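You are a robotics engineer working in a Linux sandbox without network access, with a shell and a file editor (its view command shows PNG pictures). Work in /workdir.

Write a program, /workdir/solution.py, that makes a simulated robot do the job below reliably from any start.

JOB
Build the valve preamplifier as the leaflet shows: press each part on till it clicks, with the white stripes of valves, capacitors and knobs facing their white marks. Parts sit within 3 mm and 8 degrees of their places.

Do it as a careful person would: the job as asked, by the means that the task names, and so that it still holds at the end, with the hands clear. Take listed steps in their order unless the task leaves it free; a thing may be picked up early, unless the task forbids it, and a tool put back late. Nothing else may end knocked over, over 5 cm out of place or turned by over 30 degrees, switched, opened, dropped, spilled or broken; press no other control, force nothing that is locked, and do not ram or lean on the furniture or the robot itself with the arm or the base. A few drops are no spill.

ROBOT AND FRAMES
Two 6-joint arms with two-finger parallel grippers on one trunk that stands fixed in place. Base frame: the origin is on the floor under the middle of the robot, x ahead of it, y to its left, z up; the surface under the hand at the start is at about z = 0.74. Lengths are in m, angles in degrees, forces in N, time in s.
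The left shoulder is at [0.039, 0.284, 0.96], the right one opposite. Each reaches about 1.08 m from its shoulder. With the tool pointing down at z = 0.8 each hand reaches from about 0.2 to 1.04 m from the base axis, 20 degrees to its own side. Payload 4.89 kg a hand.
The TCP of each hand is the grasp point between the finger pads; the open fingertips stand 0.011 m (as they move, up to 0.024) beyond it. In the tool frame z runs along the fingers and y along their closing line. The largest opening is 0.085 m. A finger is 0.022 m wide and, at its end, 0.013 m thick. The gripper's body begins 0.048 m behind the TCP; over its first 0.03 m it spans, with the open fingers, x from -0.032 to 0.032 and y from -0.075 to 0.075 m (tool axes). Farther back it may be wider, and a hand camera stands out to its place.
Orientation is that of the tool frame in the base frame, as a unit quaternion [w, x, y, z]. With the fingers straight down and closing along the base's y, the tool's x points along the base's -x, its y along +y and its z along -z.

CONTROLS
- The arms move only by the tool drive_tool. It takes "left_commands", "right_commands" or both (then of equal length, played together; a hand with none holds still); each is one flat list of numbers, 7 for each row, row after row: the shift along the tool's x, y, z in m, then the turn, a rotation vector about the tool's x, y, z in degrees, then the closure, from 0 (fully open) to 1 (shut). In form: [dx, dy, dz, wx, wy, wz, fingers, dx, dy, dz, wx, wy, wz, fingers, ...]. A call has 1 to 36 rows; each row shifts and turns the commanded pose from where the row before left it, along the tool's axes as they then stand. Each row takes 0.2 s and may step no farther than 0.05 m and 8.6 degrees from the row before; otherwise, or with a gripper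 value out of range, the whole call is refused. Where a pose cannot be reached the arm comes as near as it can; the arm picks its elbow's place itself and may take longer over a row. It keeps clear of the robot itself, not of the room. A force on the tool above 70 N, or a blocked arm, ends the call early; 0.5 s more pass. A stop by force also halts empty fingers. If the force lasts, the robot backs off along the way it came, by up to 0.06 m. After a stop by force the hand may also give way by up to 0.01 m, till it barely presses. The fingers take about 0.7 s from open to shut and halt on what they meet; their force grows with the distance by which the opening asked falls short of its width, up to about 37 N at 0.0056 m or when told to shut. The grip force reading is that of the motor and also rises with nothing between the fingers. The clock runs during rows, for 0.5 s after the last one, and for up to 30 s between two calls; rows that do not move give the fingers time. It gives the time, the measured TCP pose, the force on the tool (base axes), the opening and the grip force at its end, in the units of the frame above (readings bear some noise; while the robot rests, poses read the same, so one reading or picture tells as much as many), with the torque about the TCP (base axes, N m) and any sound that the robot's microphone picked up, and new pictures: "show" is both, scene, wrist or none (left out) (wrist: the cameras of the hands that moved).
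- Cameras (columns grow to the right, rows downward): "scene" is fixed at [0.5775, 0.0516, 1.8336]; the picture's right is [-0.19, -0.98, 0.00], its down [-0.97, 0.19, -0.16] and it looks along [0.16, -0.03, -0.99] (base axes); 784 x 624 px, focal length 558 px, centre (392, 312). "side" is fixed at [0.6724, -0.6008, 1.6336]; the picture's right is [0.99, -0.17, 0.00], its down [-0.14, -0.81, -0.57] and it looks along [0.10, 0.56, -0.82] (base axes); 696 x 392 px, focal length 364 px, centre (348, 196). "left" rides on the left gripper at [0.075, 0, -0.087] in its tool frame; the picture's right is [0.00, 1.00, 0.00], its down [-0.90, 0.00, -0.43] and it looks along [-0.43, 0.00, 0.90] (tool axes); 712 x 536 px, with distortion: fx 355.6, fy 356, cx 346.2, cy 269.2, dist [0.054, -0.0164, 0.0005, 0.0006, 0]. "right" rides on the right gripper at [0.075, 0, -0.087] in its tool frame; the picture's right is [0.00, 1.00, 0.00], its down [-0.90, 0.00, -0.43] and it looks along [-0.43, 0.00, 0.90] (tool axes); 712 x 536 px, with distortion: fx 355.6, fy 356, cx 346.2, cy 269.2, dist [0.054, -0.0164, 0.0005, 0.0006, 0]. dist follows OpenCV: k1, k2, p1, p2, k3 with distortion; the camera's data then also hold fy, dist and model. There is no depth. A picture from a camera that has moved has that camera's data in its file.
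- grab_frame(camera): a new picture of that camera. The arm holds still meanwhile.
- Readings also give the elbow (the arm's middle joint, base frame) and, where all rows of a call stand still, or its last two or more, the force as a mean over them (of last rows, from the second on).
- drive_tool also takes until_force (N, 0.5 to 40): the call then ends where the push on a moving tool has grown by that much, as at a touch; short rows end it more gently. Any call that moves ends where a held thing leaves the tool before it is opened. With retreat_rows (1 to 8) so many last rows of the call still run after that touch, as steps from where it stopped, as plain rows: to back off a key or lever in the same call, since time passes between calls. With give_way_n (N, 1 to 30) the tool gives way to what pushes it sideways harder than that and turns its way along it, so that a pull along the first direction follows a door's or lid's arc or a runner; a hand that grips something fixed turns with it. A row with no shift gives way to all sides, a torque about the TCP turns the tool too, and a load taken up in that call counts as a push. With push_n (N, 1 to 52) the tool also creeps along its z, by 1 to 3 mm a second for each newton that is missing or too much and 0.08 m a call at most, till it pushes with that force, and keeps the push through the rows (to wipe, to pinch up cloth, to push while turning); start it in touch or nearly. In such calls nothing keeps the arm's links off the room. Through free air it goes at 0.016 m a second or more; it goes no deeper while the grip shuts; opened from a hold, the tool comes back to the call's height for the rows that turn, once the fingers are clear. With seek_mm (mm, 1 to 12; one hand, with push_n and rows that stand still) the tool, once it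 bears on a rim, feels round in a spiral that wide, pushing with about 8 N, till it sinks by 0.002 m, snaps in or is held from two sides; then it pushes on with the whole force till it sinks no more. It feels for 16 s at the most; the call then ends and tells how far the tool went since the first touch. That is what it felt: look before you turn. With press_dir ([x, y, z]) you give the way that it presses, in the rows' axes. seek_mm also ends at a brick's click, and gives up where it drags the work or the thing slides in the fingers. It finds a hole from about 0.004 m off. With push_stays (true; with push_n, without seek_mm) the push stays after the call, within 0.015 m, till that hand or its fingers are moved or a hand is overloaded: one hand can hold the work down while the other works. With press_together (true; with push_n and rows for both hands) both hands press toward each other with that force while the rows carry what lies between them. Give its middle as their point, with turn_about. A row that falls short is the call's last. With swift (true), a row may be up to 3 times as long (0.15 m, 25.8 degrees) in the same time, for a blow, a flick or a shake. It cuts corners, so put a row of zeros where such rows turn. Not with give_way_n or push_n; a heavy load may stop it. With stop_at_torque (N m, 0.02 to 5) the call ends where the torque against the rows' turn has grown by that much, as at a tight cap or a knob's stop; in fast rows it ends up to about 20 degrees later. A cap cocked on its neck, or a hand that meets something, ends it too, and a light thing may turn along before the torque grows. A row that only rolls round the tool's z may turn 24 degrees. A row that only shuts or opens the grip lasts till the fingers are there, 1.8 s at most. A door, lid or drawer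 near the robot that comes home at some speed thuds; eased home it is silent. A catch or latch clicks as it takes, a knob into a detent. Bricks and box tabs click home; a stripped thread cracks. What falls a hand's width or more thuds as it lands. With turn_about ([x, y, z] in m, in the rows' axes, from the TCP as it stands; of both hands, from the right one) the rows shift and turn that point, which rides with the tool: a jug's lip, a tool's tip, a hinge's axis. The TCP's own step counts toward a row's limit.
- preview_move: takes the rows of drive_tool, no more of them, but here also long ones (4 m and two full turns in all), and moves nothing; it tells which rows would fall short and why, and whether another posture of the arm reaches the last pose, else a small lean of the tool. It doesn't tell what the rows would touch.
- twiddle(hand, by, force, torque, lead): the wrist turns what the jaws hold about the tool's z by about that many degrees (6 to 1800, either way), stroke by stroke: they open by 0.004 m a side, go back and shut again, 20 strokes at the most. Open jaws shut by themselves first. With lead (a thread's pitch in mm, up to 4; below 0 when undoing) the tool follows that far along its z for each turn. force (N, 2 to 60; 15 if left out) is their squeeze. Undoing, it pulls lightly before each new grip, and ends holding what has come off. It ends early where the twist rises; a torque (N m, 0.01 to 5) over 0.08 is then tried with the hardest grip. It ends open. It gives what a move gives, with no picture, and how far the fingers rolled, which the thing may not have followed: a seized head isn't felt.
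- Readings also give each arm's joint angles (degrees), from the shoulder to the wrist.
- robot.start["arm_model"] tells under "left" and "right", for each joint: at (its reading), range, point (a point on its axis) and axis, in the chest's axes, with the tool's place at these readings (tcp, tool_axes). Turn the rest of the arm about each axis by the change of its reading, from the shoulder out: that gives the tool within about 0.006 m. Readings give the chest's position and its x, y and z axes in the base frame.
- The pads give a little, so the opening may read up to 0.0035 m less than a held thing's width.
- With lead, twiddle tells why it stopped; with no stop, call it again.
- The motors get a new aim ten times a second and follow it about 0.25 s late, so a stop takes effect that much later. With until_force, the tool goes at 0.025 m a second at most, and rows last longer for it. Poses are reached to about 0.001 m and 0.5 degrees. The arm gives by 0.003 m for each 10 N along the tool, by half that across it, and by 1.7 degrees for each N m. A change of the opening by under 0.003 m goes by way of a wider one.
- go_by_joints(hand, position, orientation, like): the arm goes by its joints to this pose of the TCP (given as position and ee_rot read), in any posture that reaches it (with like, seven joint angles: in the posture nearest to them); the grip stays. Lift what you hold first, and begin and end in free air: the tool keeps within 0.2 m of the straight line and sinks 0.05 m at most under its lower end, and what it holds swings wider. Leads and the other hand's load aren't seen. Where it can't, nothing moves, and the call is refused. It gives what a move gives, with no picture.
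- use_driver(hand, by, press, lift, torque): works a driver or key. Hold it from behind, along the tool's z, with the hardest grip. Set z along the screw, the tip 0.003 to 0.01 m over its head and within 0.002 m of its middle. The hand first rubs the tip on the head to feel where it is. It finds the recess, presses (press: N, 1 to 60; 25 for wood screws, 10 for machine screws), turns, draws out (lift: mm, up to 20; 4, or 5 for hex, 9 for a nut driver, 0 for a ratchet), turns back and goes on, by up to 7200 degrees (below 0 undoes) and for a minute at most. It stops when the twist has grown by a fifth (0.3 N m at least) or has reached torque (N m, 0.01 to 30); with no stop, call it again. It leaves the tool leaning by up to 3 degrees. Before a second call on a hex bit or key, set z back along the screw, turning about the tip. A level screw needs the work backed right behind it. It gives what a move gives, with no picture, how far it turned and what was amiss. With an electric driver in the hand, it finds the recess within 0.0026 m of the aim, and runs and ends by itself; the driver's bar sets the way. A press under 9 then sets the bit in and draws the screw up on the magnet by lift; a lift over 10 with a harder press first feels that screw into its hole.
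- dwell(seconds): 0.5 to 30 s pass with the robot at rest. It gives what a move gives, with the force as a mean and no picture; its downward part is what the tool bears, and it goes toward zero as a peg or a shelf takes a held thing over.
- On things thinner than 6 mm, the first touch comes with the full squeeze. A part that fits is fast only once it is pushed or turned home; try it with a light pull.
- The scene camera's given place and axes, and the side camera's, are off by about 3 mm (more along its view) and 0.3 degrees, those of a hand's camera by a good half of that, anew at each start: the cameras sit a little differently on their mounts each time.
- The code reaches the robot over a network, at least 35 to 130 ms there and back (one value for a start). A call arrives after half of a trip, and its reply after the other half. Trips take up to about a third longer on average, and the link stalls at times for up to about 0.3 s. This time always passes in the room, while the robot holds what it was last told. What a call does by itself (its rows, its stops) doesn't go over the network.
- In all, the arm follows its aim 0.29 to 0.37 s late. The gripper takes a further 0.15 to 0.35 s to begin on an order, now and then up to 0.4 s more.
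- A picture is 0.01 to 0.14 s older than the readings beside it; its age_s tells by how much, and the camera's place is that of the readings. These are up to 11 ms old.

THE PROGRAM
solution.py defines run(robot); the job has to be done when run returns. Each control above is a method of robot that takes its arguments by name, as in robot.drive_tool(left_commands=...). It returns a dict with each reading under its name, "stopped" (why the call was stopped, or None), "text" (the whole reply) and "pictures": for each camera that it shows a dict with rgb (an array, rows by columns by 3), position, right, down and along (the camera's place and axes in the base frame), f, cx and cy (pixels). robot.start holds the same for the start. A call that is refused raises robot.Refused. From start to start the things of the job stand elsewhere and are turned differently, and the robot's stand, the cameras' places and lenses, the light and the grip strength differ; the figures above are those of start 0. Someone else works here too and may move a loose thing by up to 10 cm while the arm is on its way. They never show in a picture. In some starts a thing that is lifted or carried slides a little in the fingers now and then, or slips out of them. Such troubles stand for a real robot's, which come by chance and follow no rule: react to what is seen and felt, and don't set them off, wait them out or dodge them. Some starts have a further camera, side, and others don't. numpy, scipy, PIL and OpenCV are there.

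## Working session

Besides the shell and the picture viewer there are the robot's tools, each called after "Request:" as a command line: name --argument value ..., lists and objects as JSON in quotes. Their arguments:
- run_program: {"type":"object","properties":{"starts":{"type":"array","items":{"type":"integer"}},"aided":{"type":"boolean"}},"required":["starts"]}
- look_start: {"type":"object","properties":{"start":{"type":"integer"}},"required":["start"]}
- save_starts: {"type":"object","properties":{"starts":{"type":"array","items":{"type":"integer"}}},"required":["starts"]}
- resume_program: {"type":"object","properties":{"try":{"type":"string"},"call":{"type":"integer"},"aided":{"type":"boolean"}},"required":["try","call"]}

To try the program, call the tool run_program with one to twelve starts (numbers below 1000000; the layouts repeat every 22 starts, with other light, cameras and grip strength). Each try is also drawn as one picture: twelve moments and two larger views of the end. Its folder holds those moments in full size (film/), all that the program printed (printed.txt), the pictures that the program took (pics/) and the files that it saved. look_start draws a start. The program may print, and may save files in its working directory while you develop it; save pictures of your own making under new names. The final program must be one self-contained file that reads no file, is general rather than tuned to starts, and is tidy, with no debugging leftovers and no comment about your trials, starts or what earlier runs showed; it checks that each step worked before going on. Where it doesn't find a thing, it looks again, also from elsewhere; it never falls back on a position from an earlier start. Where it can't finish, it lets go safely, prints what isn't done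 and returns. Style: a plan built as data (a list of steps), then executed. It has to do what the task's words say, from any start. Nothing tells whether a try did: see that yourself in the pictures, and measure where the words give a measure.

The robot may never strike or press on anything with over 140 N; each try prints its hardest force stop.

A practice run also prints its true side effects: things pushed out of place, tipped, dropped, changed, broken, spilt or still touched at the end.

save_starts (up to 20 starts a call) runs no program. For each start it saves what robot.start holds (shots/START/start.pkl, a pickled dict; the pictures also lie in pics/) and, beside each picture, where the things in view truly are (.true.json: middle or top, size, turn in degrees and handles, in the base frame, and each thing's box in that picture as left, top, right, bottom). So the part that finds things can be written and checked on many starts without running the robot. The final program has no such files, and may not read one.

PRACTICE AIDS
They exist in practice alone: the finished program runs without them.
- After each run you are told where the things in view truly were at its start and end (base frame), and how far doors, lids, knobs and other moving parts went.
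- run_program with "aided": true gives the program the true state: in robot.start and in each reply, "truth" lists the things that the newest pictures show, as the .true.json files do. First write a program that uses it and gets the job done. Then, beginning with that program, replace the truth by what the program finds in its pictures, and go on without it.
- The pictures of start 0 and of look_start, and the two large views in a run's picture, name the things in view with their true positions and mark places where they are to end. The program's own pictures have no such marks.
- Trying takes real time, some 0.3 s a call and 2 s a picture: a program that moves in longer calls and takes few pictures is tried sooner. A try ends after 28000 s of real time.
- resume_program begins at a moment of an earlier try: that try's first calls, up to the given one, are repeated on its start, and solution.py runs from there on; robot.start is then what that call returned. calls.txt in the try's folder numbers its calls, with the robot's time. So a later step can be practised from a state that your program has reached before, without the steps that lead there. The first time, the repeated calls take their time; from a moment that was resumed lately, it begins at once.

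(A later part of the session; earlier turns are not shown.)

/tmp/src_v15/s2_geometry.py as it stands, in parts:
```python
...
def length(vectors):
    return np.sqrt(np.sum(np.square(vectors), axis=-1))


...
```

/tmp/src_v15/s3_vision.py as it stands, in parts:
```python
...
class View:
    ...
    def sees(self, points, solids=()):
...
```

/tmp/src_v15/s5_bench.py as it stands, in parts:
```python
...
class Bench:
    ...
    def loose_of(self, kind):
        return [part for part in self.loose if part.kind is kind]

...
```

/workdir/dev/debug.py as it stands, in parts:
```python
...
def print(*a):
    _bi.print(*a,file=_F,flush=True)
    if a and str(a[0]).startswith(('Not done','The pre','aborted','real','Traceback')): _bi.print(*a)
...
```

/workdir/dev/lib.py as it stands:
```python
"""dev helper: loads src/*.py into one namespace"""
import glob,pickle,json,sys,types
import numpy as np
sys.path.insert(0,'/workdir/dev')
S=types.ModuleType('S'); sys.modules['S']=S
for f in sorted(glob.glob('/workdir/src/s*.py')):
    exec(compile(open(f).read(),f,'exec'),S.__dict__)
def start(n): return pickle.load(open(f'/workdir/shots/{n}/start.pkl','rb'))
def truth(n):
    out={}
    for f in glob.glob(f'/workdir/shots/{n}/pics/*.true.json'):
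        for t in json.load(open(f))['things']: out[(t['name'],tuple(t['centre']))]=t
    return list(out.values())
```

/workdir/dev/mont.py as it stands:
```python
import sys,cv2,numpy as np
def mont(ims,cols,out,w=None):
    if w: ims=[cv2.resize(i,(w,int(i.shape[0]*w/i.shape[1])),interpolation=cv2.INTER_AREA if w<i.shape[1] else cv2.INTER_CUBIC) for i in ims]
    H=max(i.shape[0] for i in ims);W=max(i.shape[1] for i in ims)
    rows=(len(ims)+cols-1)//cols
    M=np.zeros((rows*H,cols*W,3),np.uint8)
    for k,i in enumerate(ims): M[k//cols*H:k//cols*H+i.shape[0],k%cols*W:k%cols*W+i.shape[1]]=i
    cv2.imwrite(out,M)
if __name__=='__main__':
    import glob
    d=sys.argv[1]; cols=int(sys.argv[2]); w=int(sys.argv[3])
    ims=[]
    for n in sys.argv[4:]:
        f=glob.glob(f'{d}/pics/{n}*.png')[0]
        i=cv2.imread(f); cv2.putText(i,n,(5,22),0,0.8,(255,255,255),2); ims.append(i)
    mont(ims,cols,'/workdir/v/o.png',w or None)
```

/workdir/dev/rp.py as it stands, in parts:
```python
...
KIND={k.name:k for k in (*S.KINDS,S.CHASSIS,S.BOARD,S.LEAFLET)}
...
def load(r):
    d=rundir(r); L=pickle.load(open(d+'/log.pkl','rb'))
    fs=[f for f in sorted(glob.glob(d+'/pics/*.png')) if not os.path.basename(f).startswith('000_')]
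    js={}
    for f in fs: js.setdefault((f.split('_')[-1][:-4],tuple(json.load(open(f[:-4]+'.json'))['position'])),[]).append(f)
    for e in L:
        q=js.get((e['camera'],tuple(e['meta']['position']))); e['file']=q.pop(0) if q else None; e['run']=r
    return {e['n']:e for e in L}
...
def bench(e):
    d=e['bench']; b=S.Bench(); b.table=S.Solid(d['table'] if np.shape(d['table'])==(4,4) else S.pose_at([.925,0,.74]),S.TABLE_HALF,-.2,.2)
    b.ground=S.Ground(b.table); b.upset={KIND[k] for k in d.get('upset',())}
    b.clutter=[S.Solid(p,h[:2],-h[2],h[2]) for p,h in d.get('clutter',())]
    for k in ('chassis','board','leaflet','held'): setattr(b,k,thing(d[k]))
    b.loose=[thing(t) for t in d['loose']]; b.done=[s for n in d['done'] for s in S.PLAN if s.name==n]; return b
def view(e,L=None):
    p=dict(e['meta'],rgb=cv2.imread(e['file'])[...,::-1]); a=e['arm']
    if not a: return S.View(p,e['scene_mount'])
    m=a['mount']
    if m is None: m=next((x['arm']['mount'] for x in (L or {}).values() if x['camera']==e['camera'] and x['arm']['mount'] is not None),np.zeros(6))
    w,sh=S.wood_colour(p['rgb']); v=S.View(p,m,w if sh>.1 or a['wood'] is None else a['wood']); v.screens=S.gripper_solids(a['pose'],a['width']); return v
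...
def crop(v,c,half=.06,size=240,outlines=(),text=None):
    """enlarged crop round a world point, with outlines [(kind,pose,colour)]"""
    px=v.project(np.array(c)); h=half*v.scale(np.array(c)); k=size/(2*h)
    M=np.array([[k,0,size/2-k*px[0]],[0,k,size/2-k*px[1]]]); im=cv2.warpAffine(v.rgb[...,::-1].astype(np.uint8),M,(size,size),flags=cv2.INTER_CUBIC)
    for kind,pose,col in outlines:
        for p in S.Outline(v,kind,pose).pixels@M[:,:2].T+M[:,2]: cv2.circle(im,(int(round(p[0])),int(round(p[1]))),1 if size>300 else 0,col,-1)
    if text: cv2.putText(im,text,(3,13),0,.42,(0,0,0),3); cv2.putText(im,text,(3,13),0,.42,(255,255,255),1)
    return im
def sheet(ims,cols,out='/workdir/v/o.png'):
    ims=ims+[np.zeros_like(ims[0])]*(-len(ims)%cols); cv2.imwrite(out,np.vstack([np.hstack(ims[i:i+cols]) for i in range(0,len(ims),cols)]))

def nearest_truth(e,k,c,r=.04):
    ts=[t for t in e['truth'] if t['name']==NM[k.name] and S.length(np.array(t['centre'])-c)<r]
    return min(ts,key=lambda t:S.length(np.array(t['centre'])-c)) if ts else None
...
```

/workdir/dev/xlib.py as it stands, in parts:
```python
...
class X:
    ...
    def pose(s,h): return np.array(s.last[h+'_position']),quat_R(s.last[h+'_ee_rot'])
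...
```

```bash
cd /workdir; dev/dv <<'E'
from rp import *
L=load((18,157)); k=KIND['green transformer']; ims=[]
for n,e in L.items():
    if 177<n<225:
        v=view(e,L); c=np.array([.871,-.435,.775])
        if v.sees(c[None])[0]:
            t=nearest_truth(e,k,c); b=bench(e); ps=b.loose_of(k)
            print(n,e['camera'],e['by'],round(S.length(v.eye-c),2),t and (t['centre'],t['yaw'],t['tilt']),[p.pose[:3,2].round(2) for p in ps])
            ims.append(crop(v,c,.07,250,[(k,p.pose,(255,0,255)) for p in ps],str(n)))
sheet(ims[:8],4)
E
```

```text
179 scene ['build', 'persist', 'survey'] 1.49 ([0.871, -0.435, 0.774], -72.0, 180) []
181 right ['find', 'inspect', 'look'] 0.18 ([0.871, -0.435, 0.774], -72.0, 180) [array([0., 0., 1.])]
183 scene ['fit', 'find', 'survey'] 1.49 ([0.871, -0.435, 0.774], -72.0, 180) []
204 right ['g', 'look_down_on', 'look'] 0.25 ([0.871, -0.435, 0.774], -72.0, 180) []
206 right ['g', 'look_down_on', 'look'] 0.27 ([0.871, -0.435, 0.774], -72.0, 180) []
208 right ['g', 'look_down_on', 'look'] 0.43 ([0.871, -0.435, 0.774], -72.0, 180) []
210 scene ['fit', 'find', 'survey'] 1.49 ([0.871, -0.435, 0.774], -72.0, 180) []
```

View /workdir/v/o.png

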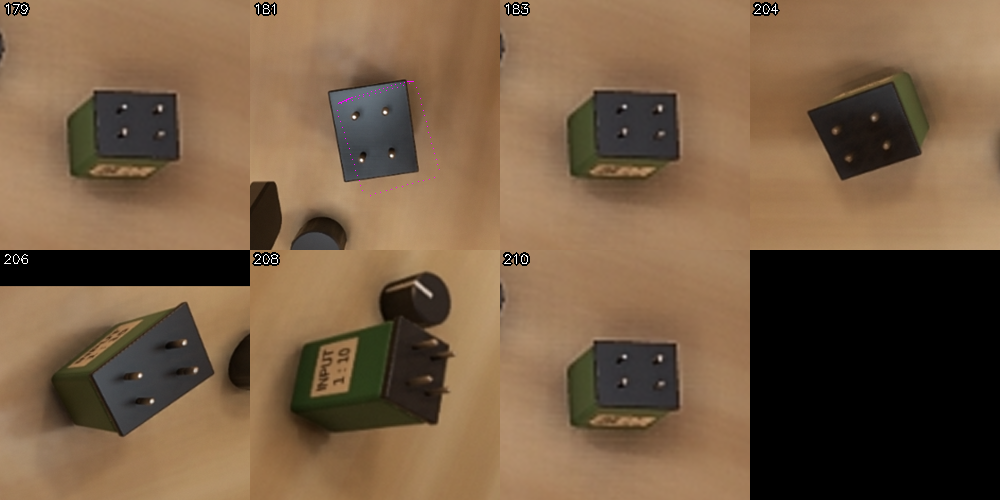

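```bash
cd /workdir; cat src/s3*
```

```text
# ------------------------------------------------------------------ pictures

def is_neutral_dark(red, blue, light):
    return (ramp(-light, 0.28, 0.55) * ramp(-red, -0.30, -0.15) * ramp(blue, -0.45, -0.25)
            * ramp(-blue, -0.55, -0.42) * ramp(red + 0.9 * blue, -0.35, -0.2))


# How like a colour a pixel is, from its log ratios red/green and blue/green and its log
# brightness, each taken against the table's wood.
COLOURS = {
    'blue': lambda red, blue, light: ramp(blue, 0.40, 0.54),
    'navy': lambda red, blue, light: np.maximum(ramp(blue, 0.40, 0.54), ramp(-light - red, 0.85, 1.15)),
    'green': lambda red, blue, light: ramp(-red - 0.9 * blue, 0.12, 0.26) * ramp(-red, 0.15, 0.3),
    'red': lambda red, blue, light: ramp(red + blue, 0.22, 0.4) * ramp(red, 0.1, 0.25),
    'yellow': lambda red, blue, light: (ramp(-blue - 1.5 * red, 0.1, 0.28) * ramp(-blue, 0.1, 0.25)
                                        * ramp(red, -0.2, -0.1) * ramp(light, -1.5, -1.1)),
    'copper': lambda red, blue, light: ramp(red + 0.12 * blue, 0.17, 0.27) * ramp(-red - blue, -0.25, -0.1),
    'dark': is_neutral_dark,
    'shade': lambda red, blue, light: ramp(-light, 0.35, 0.6),
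    'grey': lambda red, blue, light: ramp(blue, 0.15, 0.28) * ramp(-blue, -0.60, -0.48),
    'steel': lambda red, blue, light: ramp(blue, 0.22, 0.29) * ramp(-blue, -0.55, -0.45) * ramp(light, -0.7, -0.45),
    'paper': lambda red, blue, light: ramp(blue, 0.09, 0.14) * ramp(-blue, -0.30, -0.26) * ramp(light, 0.0, 0.1),
    'teak': lambda red, blue, light: ramp(red + 0.6 * blue, 0.035, 0.075) * ramp(-red, -0.35, -0.25),
    'foreign': lambda red, blue, light: ramp(np.hypot(red, blue), 0.2, 0.3),
    'wood': lambda red, blue, light: ramp(-np.hypot(red, blue), -0.22, -0.12) * ramp(light, -0.65, -0.45),
}


def wood_colour(rgb):
    """The table's colour in a picture (logs of r, g, b) and the share of the picture that shows it."""
    logs = np.log(rgb[::3, ::3].reshape(-1, 3) + 4.0)
    red, blue = logs[:, 0] - logs[:, 1], logs[:, 2] - logs[:, 1]
    wood = (red > 0.12) & (red < 0.42) & (blue > -0.62) & (blue < -0.26) & (logs[:, 1] > np.log(90.0))
    return (np.median(logs[wood], axis=0) if wood.any() else np.log([190.0, 142.0, 96.0])), wood.mean()


class View:
    """One picture and its camera. 'mount' corrects the camera's given pose, in its own axes."""

    def __init__(self, picture, mount=np.zeros(6), wood=None):
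        self.rgb = np.asarray(picture['rgb'], np.float32)
        self.size = np.array(self.rgb.shape[1::-1])
        axes = np.stack([picture['right'], picture['down'], picture['along']], axis=1)
        self.given_pose = pose_at(picture['position'], axes)
        self.focal = np.array([picture['f'], picture.get('fy', picture['f'])])
        self.middle = np.array([picture['cx'], picture['cy']]) - 0.5
        self.distortion = np.array(picture.get('dist', np.zeros(5)), float)
        self.wood = wood_colour(self.rgb)[0] if wood is None else wood
        self.screens = []                                   # solids of the robot that block the sight
        self.usable = np.ones(self.rgb.shape[:2], np.float32)
        self.maps = {}
        self.remount(mount)

    def remount(self, mount):
        self.pose = self.given_pose @ pose_at(mount[:3], Rotation.from_rotvec(mount[3:]).as_matrix())
        self.eye = self.pose[:3, 3]

    def project(self, points):
        inner = local(self.pose, points)
        depth = np.maximum(inner[..., 2], 1e-3)
        x, y = np.clip(inner[..., 0] / depth, -1.6, 1.6), np.clip(inner[..., 1] / depth, -1.6, 1.6)
        k1, k2, p1, p2, k3 = self.distortion
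        square = x * x + y * y
        gain = 1 + square * (k1 + square * (k2 + square * k3))
        return self.middle + self.focal * np.stack([x * gain + 2 * p1 * x * y + p2 * (square + 2 * x * x),
                                                    y * gain + 2 * p2 * x * y + p1 * (square + 2 * y * y)], axis=-1)

    def on_level(self, pixels, height):
        """Where the rays through these pixels meet a level plane."""
        flat = (np.reshape(pixels, (-1, 1, 2)) - self.middle) / self.focal
        flat = cv2.undistortPoints(flat, np.eye(3), self.distortion).reshape(-1, 2)
        rays = np.c_[flat, np.ones(len(flat))] @ self.pose[:3, :3].T
        points = self.eye + rays * ((height - self.eye[2]) / np.minimum(rays[:, 2], -1e-3))[:, None]
        return points.reshape(np.shape(pixels)[:-1] + (3,))

    def scale(self, point):
        """Pixels to the metre at a point."""
        return self.focal[0] / max(local(self.pose, point)[2], 0.03)

    def spread(self, point):
        """How loosely the view fixes a place on a level: the covariance of its x and y."""
        way = unit(point - self.eye)
        ahead = unit(way[:2])
        return (0.004 * length(point - self.eye)) ** 2 * (np.eye(2) + (1.0 / (way[2] ** 6 + 1e-3) - 1.0) * np.outer(ahead, ahead))

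    def likeness(self, colour):
        if colour not in self.maps:
            logs = np.log(cv2.GaussianBlur(self.rgb, (0, 0), 0.6) + 4.0) - self.wood.astype(np.float32)
            red, green, blue = np.moveaxis(logs, -1, 0)
            self.maps[colour] = COLOURS[colour](red - green, blue - green, green).astype(np.float32)
        return self.maps[colour]

    def slopes(self):
        """The picture's gradients along columns and rows, as shares of its local brightness."""
        if 'slopes' not in self.maps:
            smooth = cv2.GaussianBlur(self.rgb, (0, 0), 0.8)
            level = 8.0 * (cv2.GaussianBlur(self.rgb.mean(axis=2), (0, 0), 2.0)[..., None] + 30.0)
            self.maps['slopes'] = [cv2.Sobel(smooth, cv2.CV_32F, *order) / level for order in ((1, 0), (0, 1))]
        return self.maps['slopes']

    def edge_strength(self, pixels, normals):
        along_x, along_y = (sample(slope, pixels) for slope in self.slopes())
        return length(along_x * normals[..., :1] + along_y * normals[..., 1:])

    def sees(self, points, solids=()):
        pixels = self.project(points)
        seen = np.all((pixels > 3) & (pixels < self.size - 4), axis=-1) & (sample(self.usable, pixels) > 0.5)
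        middle = points.reshape(-1, 3).mean(axis=0)
        spread, way = length(points - middle).max(), unit(middle - self.eye)
        for solid in (*self.screens, *solids):
            if length(cross(solid.centre - self.eye, way)) < spread + length(solid.half):
                seen &= ~solid.hides(self.eye, points)
        return seen

    def blot(self, mask, solids, margin=0.002):
        """Clears the mask where these solids show, and gives it back."""
        for solid in solids:
            hull = cv2.convexHull(self.project(solid.skin(0.02)).round().astype(np.int32))
            cv2.fillConvexPoly(mask, hull, 0)
            cv2.polylines(mask, [hull], True, 0, 2 * int(np.ceil(margin * self.scale(solid.centre))))
        return mask


def sample(image, pixels):
    """The image's values at pixel positions, in an array of any shape."""
    flat = np.asarray(pixels, np.float32).reshape(-1, 2)
    grid = np.zeros((len(flat) // 128 + 1, 128, 2), np.float32)
    grid.reshape(-1, 2)[:len(flat)] = flat
    values = cv2.remap(image, grid, None, cv2.INTER_LINEAR, borderMode=cv2.BORDER_REPLICATE)
    return values.reshape((-1,) + image.shape[2:])[:len(flat)].reshape(np.shape(pixels)[:-1] + image.shape[2:])


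def square_grid(reach, step):
    ticks = np.arange(-int(reach / step), int(reach / step) + 1) * step
    return np.stack(np.meshgrid(ticks, ticks), axis=-1)


# ------------------------------------------------------------------ the outlines of things

RING = radial(np.arange(0.0, 360.0, 7.5))
VALVE_BASE, VALVE_GLASS = 0.021, 0.014
VALVE_RINGS = ((0.015, VALVE_BASE), (0.012, 0.029), (0.012, 0.055))     # the base's top and the two mica discs


def edge_rows(points, tangents, is_outer):
    """Rows of: a point on an edge, the edge's direction, whether the edge is on the silhouette."""
    rows = np.empty((len(points), 7))
    rows[:, :3], rows[:, 3:6], rows[:, 6] = points, tangents, is_outer
    return rows


def rim_edges(eye, radius, height, is_end_seen, centre=np.zeros(3)):
    facing = RING @ (eye - centre) > radius
    return edge_rows(centre + RING * radius + height * Z, cross(Z, RING), facing != is_end_seen)[facing | is_end_seen]


def flank_edges(eye, radius, low, high):
    spread = np.degrees(np.arccos(min(radius / length(eye[:2] + 1e-9), 1.0)))
    heights = np.arange(low + 0.002, high - 0.001 if spread > 20.0 else low, 0.002)
    sides = radial(bearing(eye) + np.array([-spread, spread]))
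    return edge_rows((radius * sides[:, None] + heights[:, None] * Z).reshape(-1, 3), Z, True)


def box_edges(eye, half, height, rounding, spacing):
    half, middle, rows = np.array([*half, height / 2]), height / 2 * Z, []
    for along, first, second in ((0, 1, 2), (1, 2, 0), (2, 0, 1)):
        tangent = np.eye(3)[along]
        offsets = np.linspace(-1, 1, int(2 * half[along] / spacing) + 1)[:, None] * (half[along] - 0.003) * tangent
        for signs in itertools.product((-1, 1), repeat=2):
            normals = np.eye(3)[[first, second]] * np.array(signs)[:, None]
            seen, diagonal = normals @ (eye - middle) > half[[first, second]], normals.sum(axis=0)
            if seen.any():
                corner = middle + diagonal * (half - rounding)
                outward = unit(diagonal if seen.all() else cross(tangent, eye - corner))
                rows.append(edge_rows(corner + np.sign(outward @ diagonal) * outward * rounding + offsets,
                                      tangent, not seen.all()))
    return np.vstack(rows)


def valve_edges(eye):
    dome = (VALVE.height - VALVE_GLASS) * Z
    way, distance = unit(eye - dome), length(eye - dome)
    first = unit(cross(way, Z + 1e-3 * X))
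    outward = RING[:, :1] * first + RING[:, 1:2] * cross(way, first)
    sine = VALVE_GLASS / distance
    points = dome + VALVE_GLASS * (sine * way + np.sqrt(1 - sine ** 2) * outward)
    crown = edge_rows(points, cross(way, outward), True)[points[:, 2] > dome[2]]
    collars = np.vstack([rim_edges(eye, radius, height, False) for radius, height in VALVE_RINGS])
    collars[:, 6] = False
    body = np.vstack([rim_edges(eye, VALVE.half[0], 0.0, eye[2] < 0.0), collars,
                      flank_edges(eye, VALVE.half[0], 0.0, VALVE_BASE),
                      flank_edges(eye, VALVE_GLASS, VALVE_BASE, dome[2])[::2]])
    behind = (length(cross(dome + 0.003 * Z - eye, unit(body[:, :3] - eye))) < VALVE_GLASS - 0.003) & (eye[2] > dome[2])
    return np.vstack([crown, body[~behind]])


def edges_of(kind, eye):
    """The edges that a thing shows to an eye, in its own frame."""
    if kind is VALVE:
        return valve_edges(eye)
    if kind is BOARD:
        holes = [edge_rows([x, y, kind.height] + radius * RING[::2], cross(Z, RING[::2]), False) for x, y, radius in BOARD_HOLES]
        return np.vstack([box_edges(eye, kind.half, kind.height, 0.0, 0.008), *holes])
    if not kind.is_round:
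        return box_edges(eye, kind.half, kind.height, 0.0015, 0.003 if kind.pins else 0.01)
    radius = kind.half[0]
    return np.vstack([rim_edges(eye, radius, 0.0, eye[2] < 0.0), flank_edges(eye, radius, 0.0, kind.height),
                      rim_edges(eye, radius, kind.height, eye[2] > kind.height)])


class Outline:
    """The edges of a thing at a pose that a view shows."""

    def __init__(self, view, kind, pose, solids=()):
        rows = edges_of(kind, local(pose, view.eye))
        points = apply(pose, rows[:, :3])
        seen = view.sees(points, solids)
        self.share = seen.mean()
        rows, self.points = rows[seen], points[seen]
        self.pixels = view.project(self.points)
        tangent = unit(view.project(self.points + 1e-4 * rows[:, 3:6] @ pose[:3, :3].T) - self.pixels)
        self.normals = tangent[:, ::-1] * [1.0, -1.0]
        middle = apply(pose, [0.0, 0.0, kind.height / 2])
        self.normals *= np.where(np.sum(self.normals * (self.pixels - view.project(middle)), axis=1) < 0, -1, 1)[:, None]
        self.outer = rows[:, 6] > 0.5
        self.span = 2 * min(*kind.half, 0.02) * view.scale(middle)


def match(view, kind, outline, shifts=np.zeros((1, 2))):
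    """How well an outline, shifted in the picture, lies on edges and round the thing's colour (0 to 1)."""
    if outline.outer.sum() < 8:
        return np.zeros(len(shifts))
    pixels = outline.pixels + shifts[:, None]
    edge = ramp(view.edge_strength(pixels, outline.normals), 0.008, 0.05).mean(axis=1)
    offsets = np.array([-max(0.1 * outline.span, 1.2), -0.3 * outline.span, max(0.1 * outline.span, 2.0)])
    rings = pixels[:, outline.outer] + outline.normals[outline.outer] * offsets[:, None, None, None]
    own, second = sample(view.likeness(kind.colour), rings), sample(view.likeness(kind.second_colour), rings[:2])
    inside = np.maximum(own[:2], 0.75 * second).mean(axis=(0, 2)) * ramp(own[:2].mean(axis=(0, 2)), -0.02, 0.08)
    return 0.45 * edge + 0.55 * np.maximum(inside - 0.7 * own[2].mean(axis=1), 0.0)


def strangeness(offsets, spread):
    """How many standard deviations long level offsets are."""
    return np.sqrt(np.sum((offsets[..., :2] @ np.linalg.inv(spread)) * offsets[..., :2], axis=-1))


def search(view, kind, pose, reach, solids=(), spread=None):
    """The best level shift of a pose within a reach, with its match. With a spread, likely shifts are favoured."""
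    outline = Outline(view, kind, pose, solids)
    if outline.share < 0.3:
        return 0.0, pose
    middle = apply(pose, [0.0, 0.0, kind.height / 2])
    span = reach * view.scale(middle)
    shifts = square_grid(span, max(span / (7.0 if spread is None else 14.0), 1.0)).reshape(-1, 2)
    offsets = view.on_level(view.project(middle) + shifts, middle[2]) - middle
    shifts, offsets = (rows[length(offsets) < 1.5 * reach] for rows in (shifts, offsets))
    scores = match(view, kind, outline, shifts)
    if spread is not None:
        scores -= np.minimum(0.006 * strangeness(offsets, spread) ** 2, 0.1)
    return scores.max(), shifted(pose, offsets[scores.argmax()])


LEVEL_FREEDOM = np.diag([0.005, 0.005, 0.0, 0.0, 0.0, 0.1])
FULL_FREEDOM = np.diag([0.005, 0.005, 0.004, 0.15, 0.15, 0.15])


def snap_to_edges(view, kind, pose, freedom, solids=(), ranges=(4.0, 3.0, 2.0, 1.5, 1.5)):
    """Moves a pose till its outline lies on the picture's edges.

    The columns of 'freedom' are the twists that it may make, each of a likely size.
    """
    start, pivot, amounts = pose, apply(pose, [0.0, 0.0, kind.height / 2]), np.zeros(freedom.shape[1])
    for reach in ranges:
        outline = Outline(view, kind, pose, solids)
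        if len(outline.points) < 12:
            break
        offsets, normals = np.arange(-reach - 0.5, reach + 0.6, 0.25), outline.normals[:, None]
        strength = view.edge_strength(outline.pixels[:, None] + offsets[:, None] * normals, normals)
        is_peak = (strength[:, 1:-1] >= strength[:, :-2]) & (strength[:, 1:-1] > strength[:, 2:])
        merit = is_peak * np.sqrt(strength[:, 1:-1]) * np.exp(-0.5 * (offsets[1:-1] / reach) ** 2)
        peak = merit.argmax(axis=1) + 1
        around = np.take_along_axis(strength, np.clip(peak[:, None] + np.arange(-4, 5), 0, len(offsets) - 1), axis=1)
        bulk = np.maximum(around - 0.8 * around[:, 4:5], 1e-9)
        misses = offsets[peak] + 0.25 * (bulk @ np.arange(-4, 5)) / bulk.sum(axis=1)
        trust = is_peak.any(axis=1) * ramp(around[:, 4], 0.008, 0.05) * np.where(outline.outer, 1.0, 0.5)
        motions = freedom[:3].T[:, None] + cross(freedom[3:].T[:, None], outline.points - pivot)
        jacobian = np.sum((view.project(outline.points + 0.01 * motions) - outline.pixels) * outline.normals, axis=-1).T * 100
        step = np.zeros_like(amounts)
        for _ in range(4):
            weights = trust / (1 + ((misses - jacobian @ step) / (0.3 * reach)) ** 2)
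            step = np.linalg.solve(jacobian.T @ (jacobian * weights[:, None]) + np.eye(len(step)),
                                   jacobian.T @ (weights * misses) - amounts)
        amounts += step
        pose = twisted(start, freedom @ amounts, pivot)
    return match(view, kind, Outline(view, kind, pose, solids))[0], pose


# ------------------------------------------------------------------ stripes and ends

def end_verdict(view, kind, pose, solids):
    """Whether the pose has the part's top at the right end: True, False, or None if no end shows well."""
    if kind in (VALVE, SHIELD):
        return True
    for height, normal, is_top in ((kind.height, Z, True), (0.0, -Z, False)):
        points = apply(pose, height * Z + np.pad(square_grid(0.007, 0.00175).reshape(-1, 2), ((0, 0), (0, 1))))
        seen, facing = view.sees(points, solids), unit(local(pose, view.eye) - height * Z) @ normal
        if seen.mean() < 0.6 or facing < max(0.3, 450.0 / view.scale(points[0])):
            continue
        if kind.pins:
            underside = sample(view.likeness('navy' if kind is CAPACITOR else 'dark'), view.project(points[seen])).mean()
            if abs(underside - 0.3) > 0.12:
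                return bool(underside < 0.3) == is_top
        elif stripe_angle(view, kind, pose if is_top else flipped(kind, pose), solids)[0] is not None:
            return is_top
        elif facing > 0.6 and view.sees(apply(pose, height * Z + kind.half[0] * RING), solids).all():
            return not is_top
    return None


def pointer_slant(view, kind, pose):
    """The angle between a knob's x and its pointer, which lies nearly along it."""
    along, across = np.linspace(0.42 * kind.half[0], kind.half[0] - 0.0025, 12), np.linspace(-0.003, 0.003, 31)
    points = along[:, None, None] * X + across[:, None] * Y + (kind.height + 0.0004) * Z
    values = sample(view.rgb, view.project(apply(pose, points)))[..., 1]
    weights = np.maximum(values - (0.4 * values.max(axis=1) + 0.6 * np.percentile(values, 25, axis=1))[:, None], 1e-6)
    slope = np.polyfit(along, weights @ across / weights.sum(axis=1), 1, w=weights.sum(axis=1))[0]
    return np.clip(np.degrees(slope), -12.0, 12.0)


def stripe_tracks(view, kind, pose):
    """Where a round part's white mark may show: radii, heights, its width, a picture in which it
    stands out, and the share of the track that may fail to show it."""
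    radius, logs = kind.half[0], np.log(view.rgb + 12.0)
    if kind is VALVE:
        return [(np.full(8, radius + 0.0003), np.linspace(0.003, VALVE_BASE - 0.003, 8), 0.0046, logs[..., 1], 0.34)]
    if kind is CAPACITOR:
        without_gloss = (1.0 - view.likeness('blue')) * (logs[..., 0] - view.wood[0] + 1.2).astype(np.float32)
        side = np.full(8, radius + 0.0007), np.linspace(0.004, kind.height - 0.004, 8), 0.0056, without_gloss, 0.34
        end = radius + np.linspace(-0.0004, 0.0028, 12), np.full(12, kind.height - 0.0007), 0.0056, logs.min(axis=2), 0.85
        return [side, end] if pose[2, 2] > 0.98 else [side]
    return [(np.linspace(0.4 * radius, radius - 0.0015, 8), np.full(8, kind.height + 0.0004), 0.0025, logs[..., 1], 0.34)]


def stripe_angle(view, kind, pose, solids):
    """By how much a round part's pose must spin to face its stripe, or None; and the directions seen to be blank."""
    eye, angles = local(pose, view.eye), np.arange(0.0, 360.0, 1.5)
    blank = np.zeros(len(angles), bool)
    for radii, heights, width, picture, misses in stripe_tracks(view, kind, pose):
        is_on_top = heights[0] == heights[-1]
        lateral = np.array([-0.5 * width - 0.0016, -0.25 * width, 0.0, 0.25 * width, 0.5 * width + 0.0016])
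        around = radial(angles[:, None, None] + np.degrees(lateral / radii[:, None]))
        points = around * radii[:, None, None] + heights[:, None, None] * Z
        facing = np.sum(unit(eye - points) * (Z if is_on_top else around), axis=-1)
        world = apply(pose, points)
        pixels = view.project(world)
        seen = np.all(view.sees(world, solids) & (facing > (0.4 if is_on_top else 0.12)), axis=2)
        seen &= length(pixels[:, :, 3] - pixels[:, :, 1]) > 1.0
        values = sample(picture, pixels)
        contrast = values[..., 1:4].mean(axis=2) - values[..., [0, 4]].max(axis=2)
        count = seen.sum(axis=1)
        ordered = np.sort(np.where(seen, contrast, np.inf), axis=1)
        score = np.where(count >= 3, ordered[np.arange(len(angles)), (misses * count).astype(int)], 0.0)
        peak, offsets = np.argmax(score), np.arange(-12, 13)
        if score[peak] > 0.3:
            weights = np.maximum(score[(peak + offsets) % len(angles)] - 0.3 * score[peak], 0.0)
            angle = angles[peak] + 1.5 * (weights @ offsets) / weights.sum()
            return angle + (0.0 if kind.pins else 0.7 * pointer_slant(view, kind, spun(pose, angle))), []
        if not is_on_top:
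            blank |= (count >= 4) & (np.median(facing[..., 2], axis=1) > 0.45)
    return None, list(radial(angles[blank]) @ pose[:3, :3].T)
```

```bash
cd /workdir; grep -n -i "yellow\|OUTPUT" -A2 runs/018_start160/log.txt | cut -c1-170 | head -50; dev/dv <<'E'
from rp import *
L=load((18,160)); k=KIND['yellow transformer']; last=None
for n,e in L.items():
    if n<215:
        ts=[(t['centre'],t['yaw'],t['tilt']) for t in e['truth'] if t['name']=='transformer' and t['centre'][1]<-.1]
        if ts and ts!=last: print(n,ts); last=ts
E
```

```text
5: 43   126 valve V2: yellow transformer[1.001, -0.132, 0.78] right tilt 30 h 44 w 37 to [0.803, -0.485, 0.751] cost 3.5
6:Setback: the fingers did not close on the yellow transformer
7- 49   150    state [('r', [0.997, -0.132, 0.795], [12.0, 72.0, 37.0, 138.0, 100.0, 18.0], 0.0458)]
8: 52   157   seen -yellow transformer[1.0, -0.133, 0.78] +yellow transformer[1.023, -0.2, 0.78]
9- 56   173 valve V2: valve[0.996, 0.004, 0.786] left tilt 30 h 49 w 30 to [0.803, 0.445, 0.751] cost 4.7
10- 66   213    lowered 0.1 err[-2.0, -0.0, -0.0] yaw-1 tilt0/1
--
44:183   526 transformer OUTPUT: yellow transformer[1.035, -0.21, 0.759]L right tilt 120 h 22 w 45 to [0.785, -0.497, 0.759]L cost 12.2
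45-193   560     r   the held thing left the tool  F [-0.8, -0.9, 0.1] w 0.0
46-193   560    lowered 35.9 err[0.0, 0.0, -1.0] yaw158 tilt90/90
47:Setback: the yellow transformer does not come to rest
48-193   560    state [('r', [0.79, -0.518, 0.807], [-10.0, 45.0, 88.0, 146.0, 117.0, 62.0], 0.0)]
49:196   565   seen +yellow transformer[0.817, -0.509, 0.78]
50:200   576 transformer OUTPUT: yellow transformer[0.824, -0.518, 0.759]L right tilt 60 h 54 w 45 to [0.793, -0.265, 0.751] cost 5.4
51-206   593     r   the held thing left the tool  F [-0.2, -1.1, 0.2] w 0.0001
52:Setback: the yellow transformer has left the fingers
53-206   593    state [('r', [0.837, -0.541, 0.868], [-24.0, 62.0, 34.0, 71.0, 73.0, 32.0], 0.0001)]
54:209   599   seen +yellow transformer[0.817, -0.508, 0.78]
55:213   609 transformer OUTPUT: yellow transformer[0.823, -0.518, 0.759]L right tilt 60 h 54 w 45 to [0.793, -0.265, 0.751] cost 5.4
56-223   636    lowered -0.2 err[0.0, -0.0, -1.0] yaw-0 tilt0/0
57:225   639 transformer OUTPUT: yellow transformer[0.793, -0.265, 0.78] right tilt 15 h 44 w 37 seat cost 0.4
58-234   658    chassis [0.8, -1.8] -0.01 n 22
59-237   664    lowered 5.4 err[-0.0, -0.0, -0.0] yaw0 tilt0/0
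3 [([1.0, -0.133, 0.774], 171.0, 0)]
52 [([1.03, -0.214, 0.759], 125.0, 90)]
192 [([0.791, -0.52, 0.858], 15.0, 90)]
196 [([0.821, -0.514, 0.759], 30.0, 90)]
209 [([0.821, -0.513, 0.759], 30.0, 90)]
```

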